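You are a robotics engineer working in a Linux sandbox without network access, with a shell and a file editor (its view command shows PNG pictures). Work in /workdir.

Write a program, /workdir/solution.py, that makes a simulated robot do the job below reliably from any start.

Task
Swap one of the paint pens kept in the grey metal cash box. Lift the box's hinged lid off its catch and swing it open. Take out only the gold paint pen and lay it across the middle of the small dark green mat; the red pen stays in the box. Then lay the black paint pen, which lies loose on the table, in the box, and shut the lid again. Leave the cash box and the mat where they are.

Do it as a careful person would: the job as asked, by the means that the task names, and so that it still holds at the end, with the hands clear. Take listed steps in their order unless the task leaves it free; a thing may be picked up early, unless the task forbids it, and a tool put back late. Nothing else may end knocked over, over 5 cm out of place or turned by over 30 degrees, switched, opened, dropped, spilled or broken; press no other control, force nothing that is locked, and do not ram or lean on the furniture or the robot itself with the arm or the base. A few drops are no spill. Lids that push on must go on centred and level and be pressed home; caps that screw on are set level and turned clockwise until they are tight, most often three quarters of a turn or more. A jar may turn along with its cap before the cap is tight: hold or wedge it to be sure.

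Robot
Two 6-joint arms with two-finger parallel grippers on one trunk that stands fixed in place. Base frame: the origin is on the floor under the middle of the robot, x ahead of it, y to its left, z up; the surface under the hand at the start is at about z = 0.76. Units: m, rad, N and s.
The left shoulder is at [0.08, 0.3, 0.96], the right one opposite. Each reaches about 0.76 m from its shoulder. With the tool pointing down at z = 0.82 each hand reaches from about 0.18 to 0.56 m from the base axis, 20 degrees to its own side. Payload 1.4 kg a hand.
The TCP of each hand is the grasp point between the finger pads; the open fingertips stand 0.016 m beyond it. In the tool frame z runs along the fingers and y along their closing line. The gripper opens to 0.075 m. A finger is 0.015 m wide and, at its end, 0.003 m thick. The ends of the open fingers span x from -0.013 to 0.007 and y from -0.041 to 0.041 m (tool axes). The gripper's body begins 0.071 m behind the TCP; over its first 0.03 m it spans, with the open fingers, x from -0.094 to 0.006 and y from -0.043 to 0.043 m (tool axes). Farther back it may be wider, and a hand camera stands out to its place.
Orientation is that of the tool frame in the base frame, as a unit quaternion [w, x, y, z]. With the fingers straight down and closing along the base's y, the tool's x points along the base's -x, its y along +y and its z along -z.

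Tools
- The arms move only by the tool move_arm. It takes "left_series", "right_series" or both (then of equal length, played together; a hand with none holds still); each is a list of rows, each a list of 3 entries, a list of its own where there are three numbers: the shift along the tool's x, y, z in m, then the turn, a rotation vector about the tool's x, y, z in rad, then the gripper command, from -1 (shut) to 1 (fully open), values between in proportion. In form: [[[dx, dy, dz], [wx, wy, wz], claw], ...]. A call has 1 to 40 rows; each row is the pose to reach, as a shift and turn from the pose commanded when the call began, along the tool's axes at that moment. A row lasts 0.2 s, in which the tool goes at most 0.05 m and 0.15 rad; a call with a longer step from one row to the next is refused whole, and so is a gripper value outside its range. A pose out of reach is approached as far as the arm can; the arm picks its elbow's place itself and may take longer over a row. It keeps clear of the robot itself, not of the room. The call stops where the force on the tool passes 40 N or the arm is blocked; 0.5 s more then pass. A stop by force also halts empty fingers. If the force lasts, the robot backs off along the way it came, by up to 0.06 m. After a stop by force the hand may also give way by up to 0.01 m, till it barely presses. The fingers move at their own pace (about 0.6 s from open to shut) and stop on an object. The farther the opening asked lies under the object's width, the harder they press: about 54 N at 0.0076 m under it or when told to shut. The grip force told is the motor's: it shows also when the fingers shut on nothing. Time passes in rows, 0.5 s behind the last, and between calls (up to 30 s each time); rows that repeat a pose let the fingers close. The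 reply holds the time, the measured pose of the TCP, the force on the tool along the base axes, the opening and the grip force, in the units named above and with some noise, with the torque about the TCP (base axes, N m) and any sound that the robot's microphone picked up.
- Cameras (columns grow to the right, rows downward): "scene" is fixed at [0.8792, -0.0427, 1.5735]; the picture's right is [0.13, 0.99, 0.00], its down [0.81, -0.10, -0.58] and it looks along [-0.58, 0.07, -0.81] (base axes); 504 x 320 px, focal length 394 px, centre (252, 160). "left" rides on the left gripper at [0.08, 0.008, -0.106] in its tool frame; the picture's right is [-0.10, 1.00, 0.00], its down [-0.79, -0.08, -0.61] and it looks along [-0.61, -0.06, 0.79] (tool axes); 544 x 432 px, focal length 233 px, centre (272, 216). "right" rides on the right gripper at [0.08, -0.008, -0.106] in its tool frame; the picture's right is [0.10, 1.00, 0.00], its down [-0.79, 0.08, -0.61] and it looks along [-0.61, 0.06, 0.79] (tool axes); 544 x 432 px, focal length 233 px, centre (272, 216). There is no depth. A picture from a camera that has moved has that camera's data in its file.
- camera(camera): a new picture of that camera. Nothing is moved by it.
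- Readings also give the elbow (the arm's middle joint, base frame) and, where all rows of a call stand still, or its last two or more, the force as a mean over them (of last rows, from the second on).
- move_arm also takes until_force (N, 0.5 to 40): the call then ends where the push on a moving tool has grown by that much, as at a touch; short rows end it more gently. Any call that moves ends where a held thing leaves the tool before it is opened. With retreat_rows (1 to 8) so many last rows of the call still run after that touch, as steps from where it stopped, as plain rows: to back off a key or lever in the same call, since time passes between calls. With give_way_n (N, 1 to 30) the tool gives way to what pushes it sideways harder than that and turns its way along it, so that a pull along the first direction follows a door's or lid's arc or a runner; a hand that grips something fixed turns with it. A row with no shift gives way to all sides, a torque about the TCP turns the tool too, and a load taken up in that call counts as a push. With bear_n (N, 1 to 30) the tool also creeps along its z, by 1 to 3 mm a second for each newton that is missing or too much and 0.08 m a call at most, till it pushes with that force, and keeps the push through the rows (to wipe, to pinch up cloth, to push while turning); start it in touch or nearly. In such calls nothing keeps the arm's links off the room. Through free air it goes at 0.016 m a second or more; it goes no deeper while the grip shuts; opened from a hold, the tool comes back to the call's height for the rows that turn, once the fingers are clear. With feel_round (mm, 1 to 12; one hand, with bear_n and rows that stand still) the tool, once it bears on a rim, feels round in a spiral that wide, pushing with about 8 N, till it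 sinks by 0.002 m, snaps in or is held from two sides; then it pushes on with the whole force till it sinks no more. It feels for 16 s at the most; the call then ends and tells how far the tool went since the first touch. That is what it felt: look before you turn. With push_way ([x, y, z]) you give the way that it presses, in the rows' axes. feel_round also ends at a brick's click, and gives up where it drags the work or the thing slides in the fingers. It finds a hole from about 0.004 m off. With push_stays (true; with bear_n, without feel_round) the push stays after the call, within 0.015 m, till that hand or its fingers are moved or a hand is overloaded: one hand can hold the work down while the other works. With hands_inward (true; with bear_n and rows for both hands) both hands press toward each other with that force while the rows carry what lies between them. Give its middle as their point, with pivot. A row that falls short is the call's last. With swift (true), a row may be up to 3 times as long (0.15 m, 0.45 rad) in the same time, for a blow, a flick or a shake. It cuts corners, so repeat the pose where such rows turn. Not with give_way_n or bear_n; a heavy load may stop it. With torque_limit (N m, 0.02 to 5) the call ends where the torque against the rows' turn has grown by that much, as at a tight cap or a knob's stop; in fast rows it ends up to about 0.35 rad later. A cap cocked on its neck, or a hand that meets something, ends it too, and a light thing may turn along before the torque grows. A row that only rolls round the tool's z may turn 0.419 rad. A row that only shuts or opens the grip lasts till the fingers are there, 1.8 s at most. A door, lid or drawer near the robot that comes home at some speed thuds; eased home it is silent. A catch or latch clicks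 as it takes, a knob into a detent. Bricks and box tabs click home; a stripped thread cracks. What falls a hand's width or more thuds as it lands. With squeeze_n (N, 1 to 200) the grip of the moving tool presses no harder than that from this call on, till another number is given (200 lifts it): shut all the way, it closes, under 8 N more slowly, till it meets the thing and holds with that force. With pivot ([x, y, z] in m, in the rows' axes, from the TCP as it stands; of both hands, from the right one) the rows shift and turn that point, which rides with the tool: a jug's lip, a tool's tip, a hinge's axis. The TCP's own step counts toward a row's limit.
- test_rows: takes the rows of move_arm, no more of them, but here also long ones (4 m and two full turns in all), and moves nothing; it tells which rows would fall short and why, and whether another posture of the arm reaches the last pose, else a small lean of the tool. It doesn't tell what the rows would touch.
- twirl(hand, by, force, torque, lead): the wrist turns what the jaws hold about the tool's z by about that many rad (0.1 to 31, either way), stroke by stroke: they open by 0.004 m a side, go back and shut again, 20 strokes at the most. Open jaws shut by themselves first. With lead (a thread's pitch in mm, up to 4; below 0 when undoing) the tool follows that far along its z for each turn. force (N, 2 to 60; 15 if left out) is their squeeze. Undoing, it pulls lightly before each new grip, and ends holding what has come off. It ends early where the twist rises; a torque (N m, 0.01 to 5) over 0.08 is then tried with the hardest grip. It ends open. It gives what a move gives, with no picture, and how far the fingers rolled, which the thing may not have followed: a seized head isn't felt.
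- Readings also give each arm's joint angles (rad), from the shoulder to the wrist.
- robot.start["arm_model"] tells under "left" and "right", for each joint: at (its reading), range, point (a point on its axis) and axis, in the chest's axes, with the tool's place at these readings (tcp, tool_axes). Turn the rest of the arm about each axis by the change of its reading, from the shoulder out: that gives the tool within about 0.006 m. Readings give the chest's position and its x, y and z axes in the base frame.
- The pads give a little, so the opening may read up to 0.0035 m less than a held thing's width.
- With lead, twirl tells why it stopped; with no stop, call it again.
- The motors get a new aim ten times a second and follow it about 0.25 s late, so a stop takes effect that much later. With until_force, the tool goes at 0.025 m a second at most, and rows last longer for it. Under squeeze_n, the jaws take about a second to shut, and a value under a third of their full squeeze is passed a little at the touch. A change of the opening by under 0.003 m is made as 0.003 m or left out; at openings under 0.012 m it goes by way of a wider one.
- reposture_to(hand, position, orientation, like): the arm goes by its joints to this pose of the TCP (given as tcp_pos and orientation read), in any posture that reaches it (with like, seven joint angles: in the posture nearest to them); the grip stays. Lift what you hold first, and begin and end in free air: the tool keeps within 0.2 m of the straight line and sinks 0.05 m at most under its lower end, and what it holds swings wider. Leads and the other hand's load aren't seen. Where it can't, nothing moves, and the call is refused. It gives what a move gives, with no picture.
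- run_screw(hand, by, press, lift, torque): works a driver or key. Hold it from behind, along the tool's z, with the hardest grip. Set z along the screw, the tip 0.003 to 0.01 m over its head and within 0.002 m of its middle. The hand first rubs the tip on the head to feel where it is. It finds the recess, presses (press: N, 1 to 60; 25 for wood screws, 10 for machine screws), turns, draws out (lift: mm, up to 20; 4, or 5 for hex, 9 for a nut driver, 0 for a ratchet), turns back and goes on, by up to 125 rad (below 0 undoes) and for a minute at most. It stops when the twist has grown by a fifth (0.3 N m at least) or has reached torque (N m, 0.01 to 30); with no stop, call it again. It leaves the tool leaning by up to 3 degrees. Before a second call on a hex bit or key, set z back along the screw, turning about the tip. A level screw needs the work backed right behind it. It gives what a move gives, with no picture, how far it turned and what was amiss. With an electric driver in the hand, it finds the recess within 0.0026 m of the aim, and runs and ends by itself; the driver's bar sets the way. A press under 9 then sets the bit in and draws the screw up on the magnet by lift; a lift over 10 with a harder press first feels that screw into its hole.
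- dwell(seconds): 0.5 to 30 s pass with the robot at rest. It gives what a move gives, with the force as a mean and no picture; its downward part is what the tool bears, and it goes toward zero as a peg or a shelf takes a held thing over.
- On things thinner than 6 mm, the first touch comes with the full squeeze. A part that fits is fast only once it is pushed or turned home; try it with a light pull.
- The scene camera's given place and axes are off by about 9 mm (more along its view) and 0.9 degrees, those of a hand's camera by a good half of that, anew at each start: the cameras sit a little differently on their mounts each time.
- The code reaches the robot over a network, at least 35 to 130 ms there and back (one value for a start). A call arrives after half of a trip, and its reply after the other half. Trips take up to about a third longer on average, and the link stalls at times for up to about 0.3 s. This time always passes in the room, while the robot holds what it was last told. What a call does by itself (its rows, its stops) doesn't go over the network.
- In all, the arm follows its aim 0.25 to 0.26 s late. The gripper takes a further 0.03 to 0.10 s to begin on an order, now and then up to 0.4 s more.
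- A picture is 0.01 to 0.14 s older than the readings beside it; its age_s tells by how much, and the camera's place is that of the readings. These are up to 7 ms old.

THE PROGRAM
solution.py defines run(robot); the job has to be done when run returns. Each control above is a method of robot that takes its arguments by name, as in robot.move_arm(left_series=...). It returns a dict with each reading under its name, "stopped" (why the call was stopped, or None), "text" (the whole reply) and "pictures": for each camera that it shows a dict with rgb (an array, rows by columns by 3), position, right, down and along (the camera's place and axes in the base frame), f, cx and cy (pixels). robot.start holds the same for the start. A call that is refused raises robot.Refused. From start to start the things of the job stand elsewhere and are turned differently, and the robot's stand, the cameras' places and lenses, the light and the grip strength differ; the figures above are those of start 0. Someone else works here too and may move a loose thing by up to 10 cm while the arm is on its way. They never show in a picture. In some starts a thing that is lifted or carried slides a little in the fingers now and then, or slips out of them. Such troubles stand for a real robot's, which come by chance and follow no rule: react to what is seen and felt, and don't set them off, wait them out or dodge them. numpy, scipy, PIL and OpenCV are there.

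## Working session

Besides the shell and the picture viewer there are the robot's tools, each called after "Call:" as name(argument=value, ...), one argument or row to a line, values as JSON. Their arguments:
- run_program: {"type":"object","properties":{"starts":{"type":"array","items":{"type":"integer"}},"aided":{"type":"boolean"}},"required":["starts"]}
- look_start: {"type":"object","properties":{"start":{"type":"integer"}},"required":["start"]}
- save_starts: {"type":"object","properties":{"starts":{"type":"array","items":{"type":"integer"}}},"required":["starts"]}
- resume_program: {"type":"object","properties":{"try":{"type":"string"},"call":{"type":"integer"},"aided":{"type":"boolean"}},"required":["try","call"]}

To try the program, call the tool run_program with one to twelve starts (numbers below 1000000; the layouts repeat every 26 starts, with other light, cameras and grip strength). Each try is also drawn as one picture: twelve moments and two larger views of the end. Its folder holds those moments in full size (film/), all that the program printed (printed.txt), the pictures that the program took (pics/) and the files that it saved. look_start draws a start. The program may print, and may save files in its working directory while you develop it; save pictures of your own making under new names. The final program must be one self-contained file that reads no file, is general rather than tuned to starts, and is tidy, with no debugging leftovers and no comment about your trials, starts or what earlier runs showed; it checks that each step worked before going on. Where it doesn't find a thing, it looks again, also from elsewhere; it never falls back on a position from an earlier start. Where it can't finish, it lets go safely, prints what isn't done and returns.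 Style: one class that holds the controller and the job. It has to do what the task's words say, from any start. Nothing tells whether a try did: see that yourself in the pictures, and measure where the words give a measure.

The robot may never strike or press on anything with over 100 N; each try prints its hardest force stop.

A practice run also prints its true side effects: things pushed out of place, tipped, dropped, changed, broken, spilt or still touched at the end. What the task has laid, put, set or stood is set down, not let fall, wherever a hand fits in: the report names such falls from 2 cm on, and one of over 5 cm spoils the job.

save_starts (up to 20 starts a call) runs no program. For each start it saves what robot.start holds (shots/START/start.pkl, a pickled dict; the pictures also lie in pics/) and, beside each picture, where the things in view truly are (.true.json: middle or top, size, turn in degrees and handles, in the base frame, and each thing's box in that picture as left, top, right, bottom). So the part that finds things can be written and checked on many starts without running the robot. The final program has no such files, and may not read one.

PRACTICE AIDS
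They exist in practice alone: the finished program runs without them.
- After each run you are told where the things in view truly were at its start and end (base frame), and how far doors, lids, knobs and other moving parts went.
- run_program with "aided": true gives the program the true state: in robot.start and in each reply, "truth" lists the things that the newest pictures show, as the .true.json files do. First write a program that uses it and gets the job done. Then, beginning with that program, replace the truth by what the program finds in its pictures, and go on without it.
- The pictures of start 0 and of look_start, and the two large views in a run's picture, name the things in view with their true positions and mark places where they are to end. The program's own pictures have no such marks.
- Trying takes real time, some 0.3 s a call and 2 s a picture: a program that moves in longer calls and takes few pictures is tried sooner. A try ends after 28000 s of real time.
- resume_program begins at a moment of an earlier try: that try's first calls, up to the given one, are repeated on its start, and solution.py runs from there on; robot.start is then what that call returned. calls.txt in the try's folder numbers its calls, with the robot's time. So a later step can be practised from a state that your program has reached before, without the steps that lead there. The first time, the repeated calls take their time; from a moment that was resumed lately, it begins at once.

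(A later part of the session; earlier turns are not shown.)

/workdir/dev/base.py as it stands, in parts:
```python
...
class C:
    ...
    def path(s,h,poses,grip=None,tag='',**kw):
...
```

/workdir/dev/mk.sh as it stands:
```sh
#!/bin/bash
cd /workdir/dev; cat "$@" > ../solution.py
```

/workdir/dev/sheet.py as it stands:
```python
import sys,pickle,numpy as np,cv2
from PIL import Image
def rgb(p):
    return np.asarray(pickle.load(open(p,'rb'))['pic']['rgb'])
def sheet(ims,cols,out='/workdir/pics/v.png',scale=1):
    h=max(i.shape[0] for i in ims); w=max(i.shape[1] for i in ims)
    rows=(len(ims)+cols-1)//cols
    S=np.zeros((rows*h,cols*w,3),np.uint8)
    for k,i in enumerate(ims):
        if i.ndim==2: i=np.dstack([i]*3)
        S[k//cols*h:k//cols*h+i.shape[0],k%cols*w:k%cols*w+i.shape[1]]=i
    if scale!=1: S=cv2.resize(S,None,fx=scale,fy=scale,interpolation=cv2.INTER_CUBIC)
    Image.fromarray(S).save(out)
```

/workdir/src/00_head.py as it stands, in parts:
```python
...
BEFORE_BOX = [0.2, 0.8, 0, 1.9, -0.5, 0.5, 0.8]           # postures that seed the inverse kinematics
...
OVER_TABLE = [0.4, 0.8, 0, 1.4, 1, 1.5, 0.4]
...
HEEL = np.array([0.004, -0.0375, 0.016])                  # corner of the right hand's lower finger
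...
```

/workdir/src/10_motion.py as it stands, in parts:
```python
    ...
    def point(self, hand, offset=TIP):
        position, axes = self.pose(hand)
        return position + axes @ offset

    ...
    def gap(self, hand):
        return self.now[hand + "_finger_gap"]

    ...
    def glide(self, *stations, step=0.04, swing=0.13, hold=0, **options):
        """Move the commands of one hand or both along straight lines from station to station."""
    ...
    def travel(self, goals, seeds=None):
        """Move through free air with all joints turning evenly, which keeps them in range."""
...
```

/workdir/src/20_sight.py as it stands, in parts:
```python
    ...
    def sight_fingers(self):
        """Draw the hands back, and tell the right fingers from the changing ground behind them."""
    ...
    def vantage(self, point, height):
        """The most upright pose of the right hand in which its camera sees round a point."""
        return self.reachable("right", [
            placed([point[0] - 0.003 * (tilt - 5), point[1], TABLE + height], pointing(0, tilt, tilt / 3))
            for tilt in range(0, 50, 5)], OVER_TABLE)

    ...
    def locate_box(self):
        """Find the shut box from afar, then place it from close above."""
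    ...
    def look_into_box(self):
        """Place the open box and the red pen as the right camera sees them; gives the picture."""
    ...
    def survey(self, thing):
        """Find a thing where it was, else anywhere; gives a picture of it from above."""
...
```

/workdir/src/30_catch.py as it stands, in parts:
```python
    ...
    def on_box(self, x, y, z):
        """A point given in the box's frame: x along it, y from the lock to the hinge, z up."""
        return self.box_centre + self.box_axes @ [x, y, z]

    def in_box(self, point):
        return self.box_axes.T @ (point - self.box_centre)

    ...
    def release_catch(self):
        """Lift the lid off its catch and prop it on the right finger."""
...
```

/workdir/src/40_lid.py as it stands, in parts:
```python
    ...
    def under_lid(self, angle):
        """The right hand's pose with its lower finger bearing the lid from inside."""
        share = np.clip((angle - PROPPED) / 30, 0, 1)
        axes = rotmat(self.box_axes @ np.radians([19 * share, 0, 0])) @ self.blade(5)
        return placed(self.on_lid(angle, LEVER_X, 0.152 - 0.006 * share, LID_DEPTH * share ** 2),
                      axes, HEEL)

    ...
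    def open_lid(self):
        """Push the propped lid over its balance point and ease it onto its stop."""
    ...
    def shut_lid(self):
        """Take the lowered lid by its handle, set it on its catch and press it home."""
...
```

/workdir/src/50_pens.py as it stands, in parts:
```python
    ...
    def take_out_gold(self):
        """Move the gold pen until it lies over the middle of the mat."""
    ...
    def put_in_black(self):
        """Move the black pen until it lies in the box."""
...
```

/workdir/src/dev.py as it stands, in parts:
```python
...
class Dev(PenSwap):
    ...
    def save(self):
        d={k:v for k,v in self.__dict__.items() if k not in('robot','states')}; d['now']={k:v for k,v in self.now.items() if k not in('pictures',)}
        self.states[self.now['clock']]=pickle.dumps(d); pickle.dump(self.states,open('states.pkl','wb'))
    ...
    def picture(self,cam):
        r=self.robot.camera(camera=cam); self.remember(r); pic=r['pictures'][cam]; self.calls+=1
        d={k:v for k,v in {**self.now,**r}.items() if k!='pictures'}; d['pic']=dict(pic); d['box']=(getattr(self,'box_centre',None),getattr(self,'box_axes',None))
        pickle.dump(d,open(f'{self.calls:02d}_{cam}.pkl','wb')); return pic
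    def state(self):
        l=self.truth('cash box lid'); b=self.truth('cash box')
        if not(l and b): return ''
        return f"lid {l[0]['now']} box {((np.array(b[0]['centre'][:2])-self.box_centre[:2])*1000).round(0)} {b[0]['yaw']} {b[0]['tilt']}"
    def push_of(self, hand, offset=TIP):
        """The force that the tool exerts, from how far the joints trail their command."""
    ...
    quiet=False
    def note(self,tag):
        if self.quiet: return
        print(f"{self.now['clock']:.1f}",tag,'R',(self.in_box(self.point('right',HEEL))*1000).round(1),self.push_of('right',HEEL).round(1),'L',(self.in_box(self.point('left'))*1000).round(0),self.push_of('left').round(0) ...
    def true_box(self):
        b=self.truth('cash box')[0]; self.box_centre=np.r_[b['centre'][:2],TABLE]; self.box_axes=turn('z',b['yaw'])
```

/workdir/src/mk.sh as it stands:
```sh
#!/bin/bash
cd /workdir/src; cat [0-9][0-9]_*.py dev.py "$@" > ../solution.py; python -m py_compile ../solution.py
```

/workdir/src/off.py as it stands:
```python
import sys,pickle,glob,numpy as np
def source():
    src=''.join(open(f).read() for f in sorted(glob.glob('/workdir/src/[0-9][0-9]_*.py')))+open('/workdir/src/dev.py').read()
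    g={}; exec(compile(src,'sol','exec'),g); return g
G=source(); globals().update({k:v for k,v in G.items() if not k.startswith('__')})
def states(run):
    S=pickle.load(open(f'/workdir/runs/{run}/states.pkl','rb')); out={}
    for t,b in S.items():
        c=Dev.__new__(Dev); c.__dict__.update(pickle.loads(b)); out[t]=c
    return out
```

Call:
run_program(
  starts=[26,7,23,18,25,36],
  aided=true,
)

```text
start 26: the program ran to its end; ended at 6 s after 7 calls; force stops 0; side effects: none; picture: runs/048_start26/film.png
truly, at the start (base frame, m): cash box lid middle [0.52, 0.098, 0.836], turned to -0.0 degrees (shut 0.0, open 105.0); small craft mat middle [0.524, -0.116, 0.761], turned 78.0 degrees; paint pen middle [0.386, -0.08, 0.766], turned -90.0 degrees; paint pen cap middle [0.333, -0.081, 0.766], turned -90.0 degrees; cash box middle [0.52, 0.1, 0.786], turned 0.0 degrees; paint pen middle [0.536, 0.1, 0.77], turned -90.0 degrees; tape backing middle [0.624, -0.136, 0.76], its own corners [[0.66, -0.116, 0.76], [0.586, -0.12, 0.76], [0.588, -0.156, 0.76], [0.663, -0.152, 0.76]], 100% lying open; tape backing middle [0.677, -0.243, 0.76], its own corners [[0.68, -0.216, 0.76], [0.653, -0.23, 0.76], [0.674, -0.269, 0.76], [0.701, -0.255, 0.76]], 100% lying open; 35 dollar hang tag middle [0.395, 0.587, 0.76], turned 180.0 degrees; 50 dollar hang tag middle [0.452, 0.587, 0.76], turned -177.0 degrees; ribbon offcut middle [0.69, -0.367, 0.762]; paper scrap middle [0.683, -0.502, 0.761], its own corners [[0.729, -0.466, 0.76], [0.624, -0.5, 0.76], [0.636, -0.538, 0.76], [0.741, -0.504, 0.76]], 100% lying open; packed bath pouf middle [0.696, 0.517, 0.815], turned -86.0 degrees; fern gift bow middle [0.703, 0.491, 0.986], turned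 -88.0 degrees; body mist bottle middle [0.75, 0.459, 0.855], turned -85.0 degrees; fern gift bag middle [0.736, 0.501, 0.861]
truly, at the end (base frame, m): cash box lid middle [0.52, 0.098, 0.836], turned to -0.0 degrees (shut 0.0, open 105.0); small craft mat middle [0.524, -0.116, 0.761], turned 78.0 degrees; paint pen middle [0.386, -0.08, 0.766], turned -90.0 degrees; cash box middle [0.52, 0.1, 0.786], turned 0.0 degrees; paint pen cap middle [0.333, -0.081, 0.766], turned -90.0 degrees; 35 dollar hang tag middle [0.395, 0.587, 0.76], turned 180.0 degrees; tape backing middle [0.624, -0.136, 0.76], its own corners [[0.66, -0.116, 0.76], [0.586, -0.12, 0.76], [0.588, -0.156, 0.76], [0.663, -0.152, 0.76]], 100% lying open; tape roll middle [0.711, -0.03, 0.769], turned -90.0 degrees; 50 dollar hang tag middle [0.452, 0.587, 0.76], turned -177.0 degrees; 25 dollar price card middle [0.75, 0.027, 0.761], its own corners [[0.743, 0.077, 0.76], [0.71, -0.005, 0.76], [0.757, -0.024, 0.76], [0.791, 0.058, 0.76]], 100% lying open; 35 dollar price card middle [0.755, 0.022, 0.762], its own corners [[0.743, 0.071, 0.761], [0.719, -0.014, 0.761], [0.768, -0.028, 0.76], [0.792, 0.057, 0.761]], 100% lying open; 50 dollar price card middle [0.76, 0.016, 0.762], its own corners [[0.744, 0.065, 0.762], [0.726, -0.022, 0.761], [0.776, -0.032, 0.76], [0.794, 0.055, 0.761]], 100% lying open; tape backing middle [0.677, -0.243, 0.76], its own corners [[0.68, -0.216, 0.76], [0.653, -0.23, 0.76], [0.674, -0.269, 0.76], [0.701, -0.255, 0.76]], 100% lying open; fern gift bow middle [0.703, 0.491, 0.986], turned -88.0 degrees; leaflet middle [0.776, -0.146, 0.761], its own corners [[0.866, -0.127, 0.76], [0.728, -0.068, 0.76], [0.687, -0.165, 0.76], [0.824, -0.224, 0.76]], 100% lying open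; leaflet middle [0.778, -0.15, 0.762], its own corners [[0.869, -0.139, 0.761], [0.737, -0.068, 0.761], [0.687, -0.161, 0.761], [0.819, -0.232, 0.761]], 100% lying open
truly, parts that move: cash box lid turns from 0 (shut) to 105 (open) degrees: -0 at the start, -0 to -0 on the way, -0 at the end
mount [ 1.9675 -0.5525  5.4946]
box err [4. 3.] -0.9278668747057867 skew [-2. 25.  0.]

start 7: the program ran to its end; ended at 6 s after 7 calls; force stops 0; side effects: none; picture: runs/048_start7/film.png
truly, at the start (base frame, m): cash box lid middle [0.52, 0.098, 0.836], turned to -0.0 degrees (shut 0.0, open 105.0); small craft mat middle [0.529, -0.119, 0.761], turned -67.0 degrees; paint pen middle [0.386, -0.08, 0.766], turned -90.0 degrees; cash box middle [0.52, 0.1, 0.786], turned 0.0 degrees; paint pen cap middle [0.333, -0.081, 0.766], turned -90.0 degrees; tape backing middle [0.624, -0.136, 0.76], its own corners [[0.66, -0.116, 0.76], [0.586, -0.12, 0.76], [0.588, -0.156, 0.76], [0.663, -0.152, 0.76]], 100% lying open; tape backing middle [0.677, -0.243, 0.76], its own corners [[0.68, -0.216, 0.76], [0.653, -0.23, 0.76], [0.674, -0.269, 0.76], [0.701, -0.255, 0.76]], 100% lying open; 35 dollar hang tag middle [0.395, 0.587, 0.76], turned 180.0 degrees; 50 dollar hang tag middle [0.452, 0.587, 0.76], turned -177.0 degrees; 25 dollar hang tag middle [0.338, 0.587, 0.76], turned 177.0 degrees; ribbon offcut middle [0.69, -0.367, 0.762]; water glass middle [0.35, -0.633, 0.813], turned -90.0 degrees; packed bath pouf middle [0.696, 0.517, 0.815], turned -86.0 degrees; fern gift bow middle [0.703, 0.491, 0.986], turned -88.0 degrees; body mist bottle middle [0.75, 0.459, 0.855], turned -85.0 degrees; fern gift bag middle [0.736, 0.501, 0.861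]
truly, at the end (base frame, m): cash box lid middle [0.52, 0.098, 0.836], turned to -0.0 degrees (shut 0.0, open 105.0); small craft mat middle [0.529, -0.119, 0.761], turned -67.0 degrees; paint pen middle [0.386, -0.08, 0.766], turned -90.0 degrees; cash box middle [0.52, 0.1, 0.786], turned 0.0 degrees; paint pen cap middle [0.333, -0.081, 0.766], turned -90.0 degrees; 25 dollar hang tag middle [0.338, 0.587, 0.76], turned 177.0 degrees; 35 dollar hang tag middle [0.395, 0.587, 0.76], turned 180.0 degrees; tape backing middle [0.624, -0.136, 0.76], its own corners [[0.66, -0.116, 0.76], [0.586, -0.12, 0.76], [0.588, -0.156, 0.76], [0.663, -0.152, 0.76]], 100% lying open; 50 dollar hang tag middle [0.452, 0.587, 0.76], turned -177.0 degrees; tape roll middle [0.711, -0.03, 0.769], turned -90.0 degrees; 25 dollar price card middle [0.75, 0.027, 0.761], its own corners [[0.743, 0.077, 0.76], [0.71, -0.005, 0.76], [0.757, -0.024, 0.76], [0.791, 0.058, 0.76]], 100% lying open; 35 dollar price card middle [0.755, 0.022, 0.762], its own corners [[0.743, 0.071, 0.761], [0.719, -0.014, 0.761], [0.768, -0.028, 0.76], [0.792, 0.057, 0.761]], 100% lying open; 50 dollar price card middle [0.76, 0.016, 0.762], its own corners [[0.744, 0.065, 0.762], [0.726, -0.022, 0.761], [0.776, -0.032, 0.76], [0.794, 0.055, 0.761]], 100% lying open; curling ribbon coil middle [0.826, 0.057, 0.779]; tape backing middle [0.677, -0.243, 0.76], its own corners [[0.68, -0.216, 0.76], [0.653, -0.23, 0.76], [0.674, -0.269, 0.76], [0.701, -0.255, 0.76]], 100% lying open; fern gift bow middle [0.703, 0.491, 0.986], turned -88.0 degrees
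truly, parts that move: cash box lid turns from 0 (shut) to 105 (open) degrees: -0 at the start, -0 to -0 on the way, -0 at the end
mount [-4.8137  1.0105 -0.0196]
box err [5. 1.] -0.8245990638239604 skew [-35.  24.   0.]

start 23: the program ran to its end; ended at 6 s after 7 calls; force stops 0; side effects: none; picture: runs/048_start23/film.png
truly, at the start (base frame, m): cash box lid middle [0.47, 0.148, 0.836], turned to -0.0 degrees (shut 0.0, open 105.0); small craft mat middle [0.406, -0.133, 0.761], turned -153.0 degrees; paint pen middle [0.336, -0.03, 0.766], turned -90.0 degrees; cash box middle [0.47, 0.15, 0.786], turned 0.0 degrees; ribbon offcut middle [0.64, -0.317, 0.762]; tape backing middle [0.627, -0.193, 0.76], its own corners [[0.63, -0.166, 0.76], [0.603, -0.18, 0.76], [0.624, -0.219, 0.76], [0.651, -0.205, 0.76]], 100% lying open; paper scrap middle [0.633, -0.452, 0.761], its own corners [[0.679, -0.416, 0.76], [0.574, -0.45, 0.76], [0.586, -0.488, 0.76], [0.691, -0.454, 0.76]], 100% lying open; tape backing middle [0.574, -0.086, 0.76], its own corners [[0.61, -0.066, 0.76], [0.536, -0.07, 0.76], [0.538, -0.106, 0.76], [0.613, -0.102, 0.76]], 100% lying open; water glass middle [0.3, -0.583, 0.813], turned -90.0 degrees; paint pen cap middle [0.283, -0.031, 0.766], turned -90.0 degrees; soap box middle [0.665, -0.506, 0.79], turned -164.0 degrees; empty gift bag middle [0.415, -0.665, 0.861]; 50 dollar hang tag middle [0.402, 0.637, 0.76], turned -177.0 degrees; 35 dollar hang tag middle [0.345, 0.637, 0.76], turned 180.0 degrees; packed bath pouf middle [0.646, 0.567, 0.815], turned -86.0 degrees; clear cap middle [0.7, 0.509, 0.934], turned -85.0 degrees
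truly, at the end (base frame, m): cash box lid middle [0.47, 0.148, 0.836], turned to -0.0 degrees (shut 0.0, open 105.0); small craft mat middle [0.406, -0.133, 0.761], turned -153.0 degrees; paint pen middle [0.336, -0.03, 0.766], turned -90.0 degrees; cash box middle [0.47, 0.15, 0.786], turned 0.0 degrees; paint pen cap middle [0.283, -0.031, 0.766], turned -90.0 degrees; tape backing middle [0.574, -0.086, 0.76], its own corners [[0.61, -0.066, 0.76], [0.536, -0.07, 0.76], [0.538, -0.106, 0.76], [0.613, -0.102, 0.76]], 100% lying open; 25 dollar hang tag middle [0.288, 0.637, 0.76], turned 177.0 degrees; 35 dollar hang tag middle [0.345, 0.637, 0.76], turned 180.0 degrees; tape roll middle [0.661, 0.02, 0.769], turned -90.0 degrees; 50 dollar hang tag middle [0.402, 0.637, 0.76], turned -177.0 degrees; 25 dollar price card middle [0.7, 0.077, 0.761], its own corners [[0.693, 0.127, 0.76], [0.66, 0.045, 0.76], [0.707, 0.026, 0.76], [0.741, 0.108, 0.76]], 100% lying open; 35 dollar price card middle [0.705, 0.072, 0.762], its own corners [[0.693, 0.121, 0.761], [0.669, 0.036, 0.761], [0.718, 0.022, 0.76], [0.742, 0.107, 0.761]], 100% lying open; 50 dollar price card middle [0.71, 0.066, 0.762], its own corners [[0.694, 0.115, 0.762], [0.676, 0.028, 0.761], [0.726, 0.018, 0.76], [0.744, 0.105, 0.761]], 100% lying open; curling ribbon coil middle [0.732, 0.188, 0.772]; fern gift bow middle [0.653, 0.541, 0.986], turned -88.0 degrees; packed bath pouf middle [0.646, 0.567, 0.815], turned -86.0 degrees
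truly, parts that move: cash box lid turns from 0 (shut) to 105 (open) degrees: -0 at the start, -0 to -0 on the way, -0 at the end
mount [-2.605  -2.9508 -8.8272]
box err [-13.   1.] 1.3918003120586797 skew [-16.  34.   0.]

start 18: the program ran to its end; ended at 5 s after 5 calls; force stops 0; side effects: none; picture: runs/048_start18/film.png
truly, at the start (base frame, m): cash box lid middle [0.52, 0.148, 0.836], turned to -0.0 degrees (shut 0.0, open 105.0); small craft mat middle [0.393, -0.121, 0.761], turned -96.0 degrees; paint pen middle [0.386, -0.03, 0.766], turned -90.0 degrees; cash box middle [0.52, 0.15, 0.786], turned 0.0 degrees; water glass middle [0.35, -0.583, 0.813], turned -90.0 degrees; paint pen cap middle [0.333, -0.031, 0.766], turned -90.0 degrees; ribbon offcut middle [0.69, -0.317, 0.762]; tape backing middle [0.677, -0.193, 0.76], its own corners [[0.68, -0.166, 0.76], [0.653, -0.18, 0.76], [0.674, -0.219, 0.76], [0.701, -0.205, 0.76]], 100% lying open; tape backing middle [0.624, -0.086, 0.76], its own corners [[0.66, -0.066, 0.76], [0.586, -0.07, 0.76], [0.588, -0.106, 0.76], [0.663, -0.102, 0.76]], 100% lying open; paper scrap middle [0.683, -0.452, 0.761], its own corners [[0.729, -0.416, 0.76], [0.624, -0.45, 0.76], [0.636, -0.488, 0.76], [0.741, -0.454, 0.76]], 100% lying open; empty gift bag middle [0.465, -0.665, 0.861]; empty gift bag back handle middle [0.465, -0.648, 1.007], turned -88.0 degrees; packed bath pouf middle [0.696, 0.567, 0.815], turned -86.0 degrees; fern gift bow middle [0.703, 0.541, 0.986], turned -88.0 degrees; body mist bottle middle [0.75, 0.509, 0.855], turned -85.0 degrees; curling ribbon coil middle [0.782, 0.188, 0.772]
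truly, at the end (base frame, m): cash box lid middle [0.52, 0.148, 0.836], turned to -0.0 degrees (shut 0.0, open 105.0); small craft mat middle [0.393, -0.121, 0.761], turned -96.0 degrees; paint pen middle [0.386, -0.03, 0.766], turned -90.0 degrees; cash box middle [0.52, 0.15, 0.786], turned 0.0 degrees; paint pen cap middle [0.333, -0.031, 0.766], turned -90.0 degrees; tape backing middle [0.624, -0.086, 0.76], its own corners [[0.66, -0.066, 0.76], [0.586, -0.07, 0.76], [0.588, -0.106, 0.76], [0.663, -0.102, 0.76]], 100% lying open; tape roll middle [0.711, 0.02, 0.769], turned -90.0 degrees; 25 dollar price card middle [0.75, 0.077, 0.761], its own corners [[0.743, 0.127, 0.76], [0.71, 0.045, 0.76], [0.757, 0.026, 0.76], [0.791, 0.108, 0.76]], 100% lying open; 35 dollar price card middle [0.755, 0.072, 0.762], its own corners [[0.743, 0.121, 0.761], [0.719, 0.036, 0.761], [0.768, 0.022, 0.76], [0.792, 0.107, 0.761]], 100% lying open; 50 dollar price card middle [0.76, 0.066, 0.762], its own corners [[0.744, 0.115, 0.762], [0.726, 0.028, 0.761], [0.776, 0.018, 0.76], [0.794, 0.105, 0.761]], 100% lying open; curling ribbon coil middle [0.782, 0.188, 0.772]; curling ribbon middle [0.785, 0.185, 0.763]; tape backing middle [0.677, -0.193, 0.76], its own corners [[0.68, -0.166, 0.76], [0.653, -0.18, 0.76], [0.674, -0.219, 0.76], [0.701, -0.205, 0.76]], 100% lying open
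truly, parts that move: cash box lid turns from 0 (shut) to 105 (open) degrees: -0 at the start, -0 to -0 on the way, -0 at the end
mount [-6.498   4.4358  5.183 ]
box err [-3.  3.] 0.0 skew [ 2. 13.  0.]

start 25: the program ran to its end; ended at 5 s after 5 calls; force stops 0; side effects: none; picture: runs/048_start25/film.png
truly, at the start (base frame, m): cash box lid middle [0.57, 0.048, 0.836], turned to -0.0 degrees (shut 0.0, open 105.0); paint pen middle [0.536, 0.033, 0.77], turned -90.0 degrees; small craft mat middle [0.575, -0.329, 0.761], turned 12.0 degrees; paint pen middle [0.436, -0.13, 0.766], turned -90.0 degrees; paint pen cap middle [0.383, -0.131, 0.766], turned -90.0 degrees; 25 dollar hang tag middle [0.388, 0.537, 0.76], turned 177.0 degrees; 35 dollar hang tag middle [0.445, 0.537, 0.76], turned 180.0 degrees; 50 dollar hang tag middle [0.502, 0.537, 0.76], turned -177.0 degrees; paint pen cap middle [0.484, 0.032, 0.77], turned -90.0 degrees; tape backing middle [0.674, -0.186, 0.76], its own corners [[0.71, -0.166, 0.76], [0.636, -0.17, 0.76], [0.638, -0.206, 0.76], [0.713, -0.202, 0.76]], 100% lying open; cash box middle [0.57, 0.05, 0.786], turned 0.0 degrees; tape backing middle [0.727, -0.293, 0.76], its own corners [[0.73, -0.266, 0.76], [0.703, -0.28, 0.76], [0.724, -0.319, 0.76], [0.751, -0.305, 0.76]], 100% lying open; ribbon offcut middle [0.74, -0.417, 0.762]; water glass middle [0.4, -0.683, 0.813], turned -90.0 degrees; fern gift bow middle [0.753, 0.441, 0.986], turned -88.0 degrees; fern gift bag middle [0.786, 0.451, 0.861]
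truly, at the end (base frame, m): cash box lid middle [0.57, 0.048, 0.836], turned to -0.0 degrees (shut 0.0, open 105.0); small craft mat middle [0.575, -0.329, 0.761], turned 12.0 degrees; paint pen middle [0.436, -0.13, 0.766], turned -90.0 degrees; cash box middle [0.57, 0.05, 0.786], turned 0.0 degrees; paint pen cap middle [0.383, -0.131, 0.766], turned -90.0 degrees; 25 dollar hang tag middle [0.388, 0.537, 0.76], turned 177.0 degrees; 35 dollar hang tag middle [0.445, 0.537, 0.76], turned 180.0 degrees; tape backing middle [0.674, -0.186, 0.76], its own corners [[0.71, -0.166, 0.76], [0.636, -0.17, 0.76], [0.638, -0.206, 0.76], [0.713, -0.202, 0.76]], 100% lying open; 50 dollar hang tag middle [0.502, 0.537, 0.76], turned -177.0 degrees; tape roll middle [0.761, -0.08, 0.769], turned -90.0 degrees; 25 dollar price card middle [0.8, -0.023, 0.761], its own corners [[0.793, 0.027, 0.76], [0.76, -0.055, 0.76], [0.807, -0.074, 0.76], [0.841, 0.008, 0.76]], 100% lying open; 35 dollar price card middle [0.805, -0.028, 0.762], its own corners [[0.793, 0.021, 0.761], [0.769, -0.064, 0.761], [0.818, -0.078, 0.76], [0.842, 0.007, 0.761]], 100% lying open; 50 dollar price card middle [0.81, -0.034, 0.762], its own corners [[0.794, 0.015, 0.762], [0.776, -0.072, 0.761], [0.826, -0.082, 0.76], [0.844, 0.005, 0.761]], 100% lying open; curling ribbon coil middle [0.876, 0.007, 0.779]; tape backing middle [0.727, -0.293, 0.76], its own corners [[0.73, -0.266, 0.76], [0.703, -0.28, 0.76], [0.724, -0.319, 0.76], [0.751, -0.305, 0.76]], 100% lying open; leaflet middle [0.826, -0.196, 0.761], its own corners [[0.916, -0.177, 0.76], [0.778, -0.118, 0.76], [0.737, -0.215, 0.76], [0.874, -0.274, 0.76]], 100% lying open
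truly, parts that move: cash box lid turns from 0 (shut) to 105 (open) degrees: -0 at the start, -0 to -0 on the way, -0 at the end
mount [-9.4201  0.8249 -0.9133]
box err [ 3. 15.] -0.9278668747057867 skew [-10.   5.   0.]

start 36: the program ran to its end; ended at 4 s after 5 calls; force stops 0; side effects: none; picture: runs/048_start36/film.png
truly, at the start (base frame, m): cash box lid middle [0.47, 0.048, 0.836], turned to -0.0 degrees (shut 0.0, open 105.0); small craft mat middle [0.414, -0.207, 0.761], turned -32.0 degrees; paint pen middle [0.336, -0.13, 0.766], turned -90.0 degrees; paint pen cap middle [0.283, -0.131, 0.766], turned -90.0 degrees; tape backing middle [0.574, -0.186, 0.76], its own corners [[0.61, -0.166, 0.76], [0.536, -0.17, 0.76], [0.538, -0.206, 0.76], [0.613, -0.202, 0.76]], 100% lying open; tape backing middle [0.627, -0.293, 0.76], its own corners [[0.63, -0.266, 0.76], [0.603, -0.28, 0.76], [0.624, -0.319, 0.76], [0.651, -0.305, 0.76]], 100% lying open; 50 dollar hang tag middle [0.402, 0.537, 0.76], turned -177.0 degrees; 35 dollar hang tag middle [0.345, 0.537, 0.76], turned 180.0 degrees; cash box middle [0.47, 0.05, 0.786], turned 0.0 degrees; ribbon offcut middle [0.64, -0.417, 0.762]; packed bath pouf middle [0.646, 0.467, 0.815], turned -86.0 degrees; fern gift bow middle [0.653, 0.441, 0.986], turned -88.0 degrees; body mist bottle middle [0.7, 0.409, 0.855], turned -85.0 degrees; clear cap middle [0.7, 0.409, 0.934], turned -85.0 degrees; fern gift bag middle [0.686, 0.451, 0.861]; fern gift bag front handle middle [0.671, 0.445, 1.003], turned -88.0 degrees
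truly, at the end (base frame, m): cash box lid middle [0.47, 0.048, 0.836], turned to -0.0 degrees (shut 0.0, open 105.0); small craft mat middle [0.414, -0.207, 0.761], turned -32.0 degrees; paint pen middle [0.336, -0.13, 0.766], turned -90.0 degrees; cash box middle [0.47, 0.05, 0.786], turned 0.0 degrees; paint pen cap middle [0.283, -0.131, 0.766], turned -90.0 degrees; 35 dollar hang tag middle [0.345, 0.537, 0.76], turned 180.0 degrees; 50 dollar hang tag middle [0.402, 0.537, 0.76], turned -177.0 degrees; tape backing middle [0.574, -0.186, 0.76], its own corners [[0.61, -0.166, 0.76], [0.536, -0.17, 0.76], [0.538, -0.206, 0.76], [0.613, -0.202, 0.76]], 100% lying open; tape roll middle [0.661, -0.08, 0.769], turned -90.0 degrees; 25 dollar price card middle [0.7, -0.023, 0.761], its own corners [[0.693, 0.027, 0.76], [0.66, -0.055, 0.76], [0.707, -0.074, 0.76], [0.741, 0.008, 0.76]], 100% lying open; 50 dollar price card middle [0.71, -0.034, 0.762], its own corners [[0.694, 0.015, 0.762], [0.676, -0.072, 0.761], [0.726, -0.082, 0.76], [0.744, 0.005, 0.761]], 100% lying open; fern gift bow middle [0.653, 0.441, 0.986], turned -88.0 degrees; curling ribbon coil middle [0.732, 0.088, 0.772]; packed bath pouf middle [0.646, 0.467, 0.815], turned -86.0 degrees; fern gift bag front handle middle [0.671, 0.445, 1.003], turned -88.0 degrees; clear cap middle [0.7, 0.409, 0.934], turned -85.0 degrees
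truly, parts that move: cash box lid turns from 0 (shut) to 105 (open) degrees: -0 at the start, -0 to -0 on the way, -0 at the end
mount [-4.0525  1.7264 -4.0097]
box err [1. 0.] -0.9278668747057867 skew [18. -2.  0.]
```

```bash
cd /workdir/src; cat > 60_job.py <<'E'
    # ------------------------------------------------------------------ the job

    def open_box(self):
        """Open the lid; the red pen in plain view shows that it stands open."""
        for _ in range(3):
            self.locate_box()
            self.release_catch()
            self.open_lid()
            self.glide({"right": self.under_lid(55)})
            self.travel({"right": self.vantage(self.on_box(-0.04, -0.02, 0), 0.12)}, {"right": OVER_TABLE})
            view = self.look_into_box()
            if self.tray is not None:
                self.spot("gold", view, self.box_centre, 0.1)
                return
            self.withdraw()
        raise RuntimeError("the lid does not stay open")

    def withdraw(self):
        self.travel(self.rest, {"right": OVER_TABLE, "left": OVER_TABLE})

    def swap(self):
        self.sight_fingers()
        self.open_box()
        self.survey("mat")
        self.take_out_gold()
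        self.put_in_black()
        self.travel({"right": self.under_lid(55)}, {"right": BEFORE_BOX})
        self.glide({"right": self.under_lid(64)})
        self.shut_lid()
        self.withdraw()

E
python - <<'E'
d=open('dev.py').read()
a=d.index('    def note(self,tag):'); b=d.index('    def true_box')
d=d[:a]+'''    def pens(self):
        return ' '.join(f"{t['name'][-3:]}{(np.array(t['centre'])*1000-[0,0,760]).round().astype(int).tolist()}/{t.get('yaw')}/{t.get('tilt')}" for t in self.last if t['name'] in('paint pen','small craft mat'))
    def note(self,tag):
        if self.quiet: return
        if self.tray is not None and tag.split()[0] in('sink','grip','off','pen'):
            print(f"{self.now['clock']:.1f}",tag,self.pens() if tag[0]!='s' else ''); return
        print(f"{self.now['clock']:.1f}",tag,'R',(self.in_box(self.point('right',HEEL))*1000).round(1),self.push_of('right',HEEL).round(1),'L',(self.in_box(self.point('left'))*1000).round(0),self.push_of('left').round(0),self.state())
    def spot(self,thing,view,centre,reach):
        ok=super().spot(thing,view,centre,reach)
        if not self.quiet: print(f"{self.now['clock']:.1f} pic {self.calls} spot",thing,(self.seen[thing][:,:2]*1000).round().ravel() if ok else None)
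        return ok
    def cheapest(self,ch):
        r=super().cheapest(ch)
        if not self.quiet: print('    plan',(r[0]*1000).round(),np.round(r[2]),'cost',[round(c[0],1) for c in ch if c[1] is r[0] and list(c[2:])==list(r[2])])
        return r
'''+d[b:]
d=d.replace("pickle.dump(d,open(f'{self.calls:02d}_{cam}.pkl','wb')); return pic","d['mount']=self.mount; pickle.dump(d,open(f'{self.calls:02d}_{cam}.pkl','wb')); self.save(); return dict(pic)")
open('dev.py','w').write(d)
E
cat > t11.py <<'E'
def run(robot):
    c=Dev(robot); c.swap()
E
./mk.sh t11.py
```

```text
(no output)
```

Call:
run_program(
  starts=[10],
  aided=true,
)

```text
start 10: the program ran to its end; ended at 175 s after 133 calls; force stops 0; side effects: none; picture: runs/049_start10/film.png
truly, at the start (base frame, m): cash box lid middle [0.47, 0.048, 0.836], turned to -0.0 degrees (shut 0.0, open 105.0); small craft mat middle [0.414, -0.207, 0.761], turned -32.0 degrees; paint pen middle [0.336, -0.13, 0.766], turned -90.0 degrees; paint pen cap middle [0.283, -0.131, 0.766], turned -90.0 degrees; tape backing middle [0.574, -0.186, 0.76], its own corners [[0.61, -0.166, 0.76], [0.536, -0.17, 0.76], [0.538, -0.206, 0.76], [0.613, -0.202, 0.76]], 100% lying open; tape backing middle [0.627, -0.293, 0.76], its own corners [[0.63, -0.266, 0.76], [0.603, -0.28, 0.76], [0.624, -0.319, 0.76], [0.651, -0.305, 0.76]], 100% lying open; 50 dollar hang tag middle [0.402, 0.537, 0.76], turned -177.0 degrees; 35 dollar hang tag middle [0.345, 0.537, 0.76], turned 180.0 degrees; cash box middle [0.47, 0.05, 0.786], turned 0.0 degrees; packed bath pouf middle [0.646, 0.467, 0.815], turned -86.0 degrees; fern gift bow middle [0.653, 0.441, 0.986], turned -88.0 degrees; fern gift bag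 middle [0.686, 0.451, 0.861]; bottle cap middle [0.694, 0.484, 0.914], turned -83.0 degrees; shower gel bottle middle [0.694, 0.484, 0.837], turned -83.0 degrees; cellophane sleeve middle [0.724, -0.212, 0.76], its own corners [[0.84, -0.197, 0.76], [0.672, -0.108, 0.76], [0.608, -0.227, 0.76], [0.776, -0.316, 0.76]], 100% lying open; tape roll middle [0.661, -0.08, 0.769], turned -90.0 degrees
truly, at the end (base frame, m): cash box lid middle [0.474, 0.057, 0.836], turned to -0.0 degrees (shut 0.0, open 105.0); paint pen middle [0.42, -0.206, 0.768], turned -33.0 degrees; small craft mat middle [0.414, -0.207, 0.761], turned -32.0 degrees; paint pen middle [0.448, 0.039, 0.77], turned -95.0 degrees; paint pen cap middle [0.392, -0.25, 0.768], turned -33.0 degrees; 25 dollar hang tag middle [0.288, 0.537, 0.76], turned 177.0 degrees; 35 dollar hang tag middle [0.345, 0.537, 0.76], turned 180.0 degrees; 50 dollar hang tag middle [0.402, 0.537, 0.76], turned -177.0 degrees; tape backing middle [0.574, -0.186, 0.76], its own corners [[0.61, -0.166, 0.76], [0.536, -0.17, 0.76], [0.538, -0.206, 0.76], [0.613, -0.202, 0.76]], 100% lying open; cash box middle [0.474, 0.059, 0.786], turned -4.0 degrees; tape backing middle [0.627, -0.293, 0.76], its own corners [[0.63, -0.266, 0.76], [0.603, -0.28, 0.76], [0.624, -0.319, 0.76], [0.651, -0.305, 0.76]], 100% lying open; fern gift bow middle [0.653, 0.441, 0.986], turned -88.0 degrees; packed bath pouf middle [0.646, 0.467, 0.815], turned -86.0 degrees; ribbon offcut middle [0.64, -0.417, 0.762]; fern gift bag middle [0.686, 0.451, 0.861]; bottle cap middle [0.694, 0.484, 0.914], turned -83.0 degrees
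truly, parts that move: cash box lid turns from 0 (shut) to 105 (open) degrees: -0 at the start, -0 to 105 on the way, -0 at the end
an [ 296. -128.  764.] [-0.  5.  0.] cost [np.float64(-7.7)]
114.3 pic 19 spot black [ 265. -129.  395. -129.]
    plan [ 295. -129.  764.] [-0.  5.  0.] cost [np.float64(-7.7)]
115.5 sink [0.     0.     0.0406] 
116.4 sink [-0.0002  0.0003  0.0266] 
116.4 pic 20 spot black [ 263. -130.  393. -130.]
117.2 sink [-0.0008  0.0006  0.0121] 
118.0 sink [0.0007 0.0009 0.0068] 
118.8 sink [-0.0005  0.      0.0016] 
119.5 sink [-0.0005 -0.0004 -0.0034] 
120.3 sink [-0.0003 -0.0005 -0.0037] 
121.0 sink [-0.0003 -0.0005 -0.0039] 
124.2 grip 0.0139 16.1 pen[420, -206, 8]/-33.0/90 mat[414, -207, 1]/-32.0/0 pen[337, -126, 6]/-90.0/90 pen[490, 67, 10]/-110.0/90
    plan [419.  23. 766.] [-3.  5.  0.] cost [np.float64(-3.9)]
127.6 pic 21 spot red [425.  96. 484.  73.]
    plan [409.  33. 766.] [-3.  5.  0.] cost [np.float64(-4.5)]
128.8 sink [0.0006 0.0015 0.0762] 
129.7 sink [ 0.0004 -0.0001  0.0548] 
130.7 sink [0.0008 0.0012 0.0355] 
131.6 sink [-0.0001  0.0005  0.0153] 
132.4 sink [-0.0014 -0.0011  0.0079] 
133.1 sink [0.0017 0.0012 0.0048] 
133.9 sink [ 0.0008 -0.0005 -0.0006] 
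134.7 sink [-0.0002  0.0002 -0.0008] 
135.4 sink [-0.0002  0.0001 -0.0012] 
140.0 pic 22 spot red [427.  96. 555.  46.]
140.0 pic 22 spot black [380.  40. 518.  32.]
150.2 sweep left 68 R [-14.5  41.8 188.4] [0.1 0.5 0.5] L [-24.  62. 192.] [ 3. -2. -2.] lid 62.8 box [ 2. -1.] -1.0 0
153.8 sweep right 22 R [-19.1 -50.7  95.6] [ 0.2 -1.6  2.7] L [-24.  62. 192.] [ 3. -2. -2.] lid 15.6 box [ 1. -3.] -2.0 0
angle 16.181016215974996
157.3 above R [-19.1 -50.9  95.7] [ 0.2 -1.4  2.2] L [  0.  20. 131.] [ 1. -0. -1.] lid 15.6 box [ 1. -3.] -2.0 0
158.9 down R [-18.9 -51.3  94.9] [ 0.2 -1.4  2.7] L [ -5.  12. 106.] [ 2. -2. -4.] lid 15.2 box [ 1. -3.] -2.0 0
160.4 grip 0.0077 44.4 pen[420, -206, 8]/-33.0/90 mat[414, -207, 1]/-32.0/0 pen[450, 31, 10]/-94.0/90 pen[490, 66, 10]/-111.0/90
161.8 sweep left 23.181016215974996 R [-18.4 -51.2  95.3] [-0.1 -1.6  2.5] L [  0.  20. 114.] [-0.  2.  6.] lid 18.9 box [3. 1.] -3.0 0
163.4 out R [ -19.  -135.9   93. ] [-0.3 -0.6  0.3] L [  0.  20. 114.] [-0.  2.  6.] lid 18.9 box [3. 2.] -4.0 0
    166.3 ['heard: click']
166.3 sweep left 0 R [ -18.9 -135.9   93.3] [-0.3 -0.5  0.4] L [-5.  6. 86.] [ 1. -0.  1.] lid -0.0 box [1. 5.] -4.0 0
168.7 pressed R [ -18.9 -136.    93.5] [-0.2 -0.4  0.4] L [-7.  7. 84.] [  1.  -1. -11.] lid -0.0 box [1. 5.] -4.0 0
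172.2 shut R [ -18.6 -135.8   93.5] [-0.2 -0.5  0.4] L [ -0.   2. 148.] [-1.  0.  2.] lid -0.0 box [1. 5.] -4.0 0
```

```bash
cd /workdir; sed -n 1,200p runs/049_start10/printed.txt | cut -c1-210 | grep -v clamp | head -70
```

```text
46.2 sweep right 89 R [-13.7 105.1 204.5] [ 0.3  1.2 -0.1] L [-20. 132. 187.] [ 1. -0. -0.] lid 95.7 box [ 2. -1.] -1.0 0
48.8 sweep left 116 R [-13.8 105.2 204.6] [ 0.4  1.2 -0. ] L [-18. 172. 171.] [-0.  0.  1.] lid 105.0 box [ 2. -1.] -1.0 0
54.4 pic 4 spot red [420.  56. 557.  54.]
54.4 pic 4 spot gold [371.  41. 507.  38.]
54.4 pic 5 spot mat [ 410. -236.  432. -190.]
56.8 pic 6 spot mat [ 404. -226.  431. -184.]
58.9 pic 7 spot red [421.  56. 557.  52.]
58.9 pic 7 spot gold [372.  40. 508.  36.]
    plan [394.  39. 764.] [-1.  5.  0.] cost [np.float64(-7.0)]
60.7 pic 8 spot gold [370.  40. 506.  37.]
60.7 pic 8 spot red [420.  56. 555.  52.]
    plan [392.  39. 764.] [-1.  5.  0.] cost [np.float64(-7.0)]
61.9 sink [-0.0013 -0.0015  0.0317] 
62.7 sink [-0.0014  0.0005  0.0267] 
62.7 pic 9 spot gold [378.  39. 507.  36.]
63.6 sink [0.0011 0.0031 0.0173] 
64.3 sink [0.0006 0.0005 0.016 ] 
65.1 sink [-0.0008  0.0002  0.0125] 
65.8 sink [-0.0008 -0.0011  0.0069] 
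66.6 sink [-0.0007 -0.0008  0.0017] 
67.3 sink [-0.0008 -0.0005  0.0016] 
68.1 sink [-0.0007 -0.0004  0.0009] 
71.1 grip 0.0139 16.2 pen[441, 43, 10]/-90.0/90 mat[414, -207, 1]/-32.0/0 pen[336, -130, 6]/-90.0/90 pen[490, 67, 10]/-110.0/90
    plan [ 396. -238.  764.] [57.  5.  0.] cost [np.float64(-13.6)]
75.0 pic 10 spot mat [ 454. -209.  412. -183.]
    plan [ 397. -173.  764.] [-32.   5.   0.] cost [np.float64(-13.4)]
78.5 pic 11 spot mat [ 403. -227.  430. -185.]
    plan [ 392. -244.  764.] [57.  5.  0.] cost [np.float64(-13.6)]
83.0 pic 12 spot mat [ 455. -216.  415. -186.]
    plan [ 399. -174.  764.] [-36.   5.   0.] cost [np.float64(-13.3)]
87.7 pic 13 spot mat [ 404. -227.  429. -183.]
    plan [ 394. -244.  764.] [61.  5.  0.] cost [np.float64(-13.5)]
92.5 pic 14 spot mat [ 454. -214.  412. -187.]
    plan [ 396. -176.  764.] [-34.   5.   0.] cost [np.float64(-13.4)]
97.2 pic 15 spot mat [ 402. -229.  430. -188.]
    plan [ 391. -246.  764.] [56.  5.  0.] cost [np.float64(-13.6)]
100.5 sink [-0.0033 -0.0017  0.0079] 
101.3 sink [0.0007 0.0014 0.0054] 
102.1 sink [-0.0001 -0.0004  0.0028] 
102.9 sink [ 0.0005 -0.0002 -0.0007] 
103.6 sink [ 0.0008  0.0001 -0.0026] 
104.4 sink [ 0.001   0.001  -0.0032] 
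105.1 sink [ 0.0016  0.0005 -0.0038] 
111.0 pic 16 spot gold [ 383. -265.  458. -152.]
111.0 pic 16 spot mat [ 404. -227.  431. -185.]
111.0 off 0.003820994634908543 pen[420, -206, 8]/-33.0/90 mat[414, -207, 1]/-32.0/0 pen[336, -130, 6]/-90.0/90 pen[490, 67, 10]/-110.0/90
111.0 pic 17 spot black [ 406. -133.  263. -134.]
112.7 pic 18 spot black [ 266. -128.  398. -128.]
    plan [419.  23. 766.] [-3.  5.  0.] cost [np.float64(-3.9)]
    plan [ 296. -128.  764.] [-0.  5.  0.] cost [np.float64(-7.7)]
114.3 pic 19 spot black [ 265. -129.  395. -129.]
    plan [ 295. -129.  764.] [-0.  5.  0.] cost [np.float64(-7.7)]
115.5 sink [0.     0.     0.0406] 
116.4 sink [-0.0002  0.0003  0.0266] 
116.4 pic 20 spot black [ 263. -130.  393. -130.]
117.2 sink [-0.0008  0.0006  0.0121] 
118.0 sink [0.0007 0.0009 0.0068] 
118.8 sink [-0.0005  0.      0.0016] 
119.5 sink [-0.0005 -0.0004 -0.0034] 
120.3 sink [-0.0003 -0.0005 -0.0037] 
121.0 sink [-0.0003 -0.0005 -0.0039] 
124.2 grip 0.0139 16.1 pen[420, -206, 8]/-33.0/90 mat[414, -207, 1]/-32.0/0 pen[337, -126, 6]/-90.0/90 pen[490, 67, 10]/-110.0/90
    plan [419.  23. 766.] [-3.  5.  0.] cost [np.float64(-3.9)]
127.6 pic 21 spot red [425.  96. 484.  73.]
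    plan [409.  33. 766.] [-3.  5.  0.] cost [np.float64(-4.5)]
128.8 sink [0.0006 0.0015 0.0762] 
129.7 sink [ 0.0004 -0.0001  0.0548] 
130.7 sink [0.0008 0.0012 0.0355] 
131.6 sink [-0.0001  0.0005  0.0153] 
132.4 sink [-0.0014 -0.0011  0.0079] 
```

View /workdir/runs/049_start10/film.png

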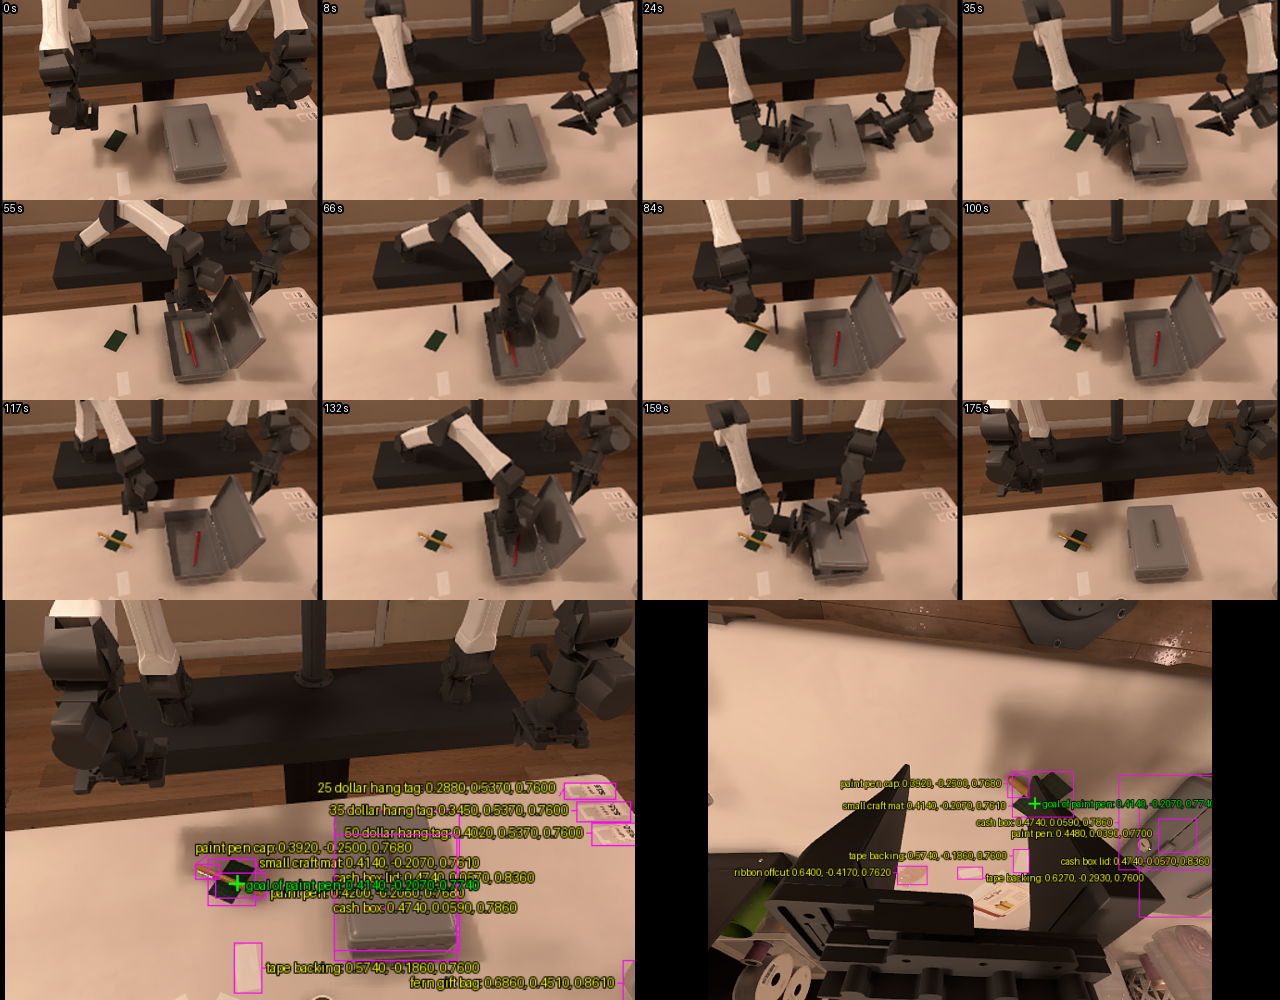

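```bash
cd /workdir; cat > dev/v5.py <<'E'
import sys; sys.path[:0]=['/workdir/dev','/workdir/src']
from sheet import *
from off import *
run=sys.argv[1]; t0,t1=map(float,sys.argv[2:4])
for t,c in states(run).items():
    if t0<=t<=t1: print(t,(c.point('right')*1000-[0,0,760]).round(1),round(c.gap('right'),4),c.pens(),c.state()[-22:])
ims=[rgb(glob.glob(f'/workdir/runs/{run}/{int(n):02d}_*.pkl')[0]) for n in sys.argv[4:]]
if ims: sheet([np.uint8(255*(i/255.)**0.7) for i in ims],3)
E
python dev/v5.py 049_start10 58 76 8 9 10 11 21 22
```

```text
58.9 [416.7  34.9 122.1] 0.075 pen[440, 36, 10]/-91.0/90 mat[414, -207, 1]/-32.0/0 pen[336, -130, 6]/-90.0/90 pen[491, 52, 10]/-91.0/90 0 box [ 2. -1.] -1.0 0
60.7 [406.9  37.1  67.5] 0.0381 pen[440, 36, 10]/-91.0/90 mat[414, -207, 1]/-32.0/0 pen[336, -130, 6]/-90.0/90 pen[491, 52, 10]/-91.0/90 0 box [ 2. -1.] -1.0 0
61.9 [390.8  38.   35.7] 0.0381 pen[440, 36, 10]/-91.0/90 mat[414, -207, 1]/-32.0/0 pen[336, -130, 6]/-90.0/90 pen[491, 52, 10]/-91.0/90 0 box [ 2. -1.] -1.0 0
62.7 [390.7  40.   30.7] 0.0381 pen[440, 36, 10]/-91.0/90 mat[414, -207, 1]/-32.0/0 pen[336, -130, 6]/-90.0/90 pen[491, 52, 10]/-91.0/90 0 box [ 2. -1.] -1.0 0
63.6 [393.2  41.9  21.3] 0.0381 pen[440, 36, 10]/-91.0/90 mat[414, -207, 1]/-32.0/0 pen[336, -130, 6]/-90.0/90 pen[491, 52, 10]/-91.0/90 0 box [ 2. -1.] -1.0 0
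64.3 [392.6  39.3  20. ] 0.0381 pen[440, 36, 10]/-91.0/90 mat[414, -207, 1]/-32.0/0 pen[336, -130, 6]/-90.0/90 pen[491, 52, 10]/-91.0/90 0 box [ 2. -1.] -1.0 0
65.1 [391.2  39.   16.5] 0.0381 pen[440, 36, 10]/-91.0/90 mat[414, -207, 1]/-32.0/0 pen[336, -130, 6]/-90.0/90 pen[491, 52, 10]/-91.0/90 0 box [ 2. -1.] -1.0 0
65.8 [391.2  37.7  10.9] 0.0381 pen[440, 36, 10]/-91.0/90 mat[414, -207, 1]/-32.0/0 pen[336, -130, 6]/-90.0/90 pen[491, 52, 10]/-91.0/90 0 box [ 2. -1.] -1.0 0
66.6 [391.3  37.9   5.7] 0.0381 pen[440, 36, 10]/-91.0/90 mat[414, -207, 1]/-32.0/0 pen[336, -130, 6]/-90.0/90 pen[491, 52, 10]/-91.0/90 0 box [ 2. -1.] -1.0 0
67.3 [391.2  38.2   5.6] 0.0378 pen[440, 36, 10]/-91.0/90 mat[414, -207, 1]/-32.0/0 pen[336, -130, 6]/-90.0/90 pen[491, 52, 10]/-91.0/90 0 box [ 2. -1.] -1.0 0
68.1 [391.3  38.3   4.9] 0.0378 pen[440, 36, 10]/-91.0/90 mat[414, -207, 1]/-32.0/0 pen[336, -130, 6]/-90.0/90 pen[491, 52, 10]/-91.0/90 0 box [ 2. -1.] -1.0 0
71.1 [393.2  41.6   5.1] 0.0139 pen[441, 43, 10]/-90.0/90 mat[414, -207, 1]/-32.0/0 pen[336, -130, 6]/-90.0/90 pen[490, 67, 10]/-110.0/90 0 box [ 2. -2.] -1.0 0
72.8 [390.   39.2  84.7] 0.0139 pen[439, 40, 87]/-90.0/88 mat[414, -207, 1]/-32.0/0 pen[336, -130, 6]/-90.0/90 pen[490, 67, 10]/-110.0/90 0 box [ 2. -2.] -1.0 0
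75.0 [ 394.6 -238.1   92.5] 0.0139 pen[419, -197, 96]/-32.0/87 mat[414, -207, 1]/-32.0/0 pen[336, -130, 6]/-90.0/90 pen[490, 67, 10]/-110.0/90 0 box [ 2. -2.] -1.0 0
```

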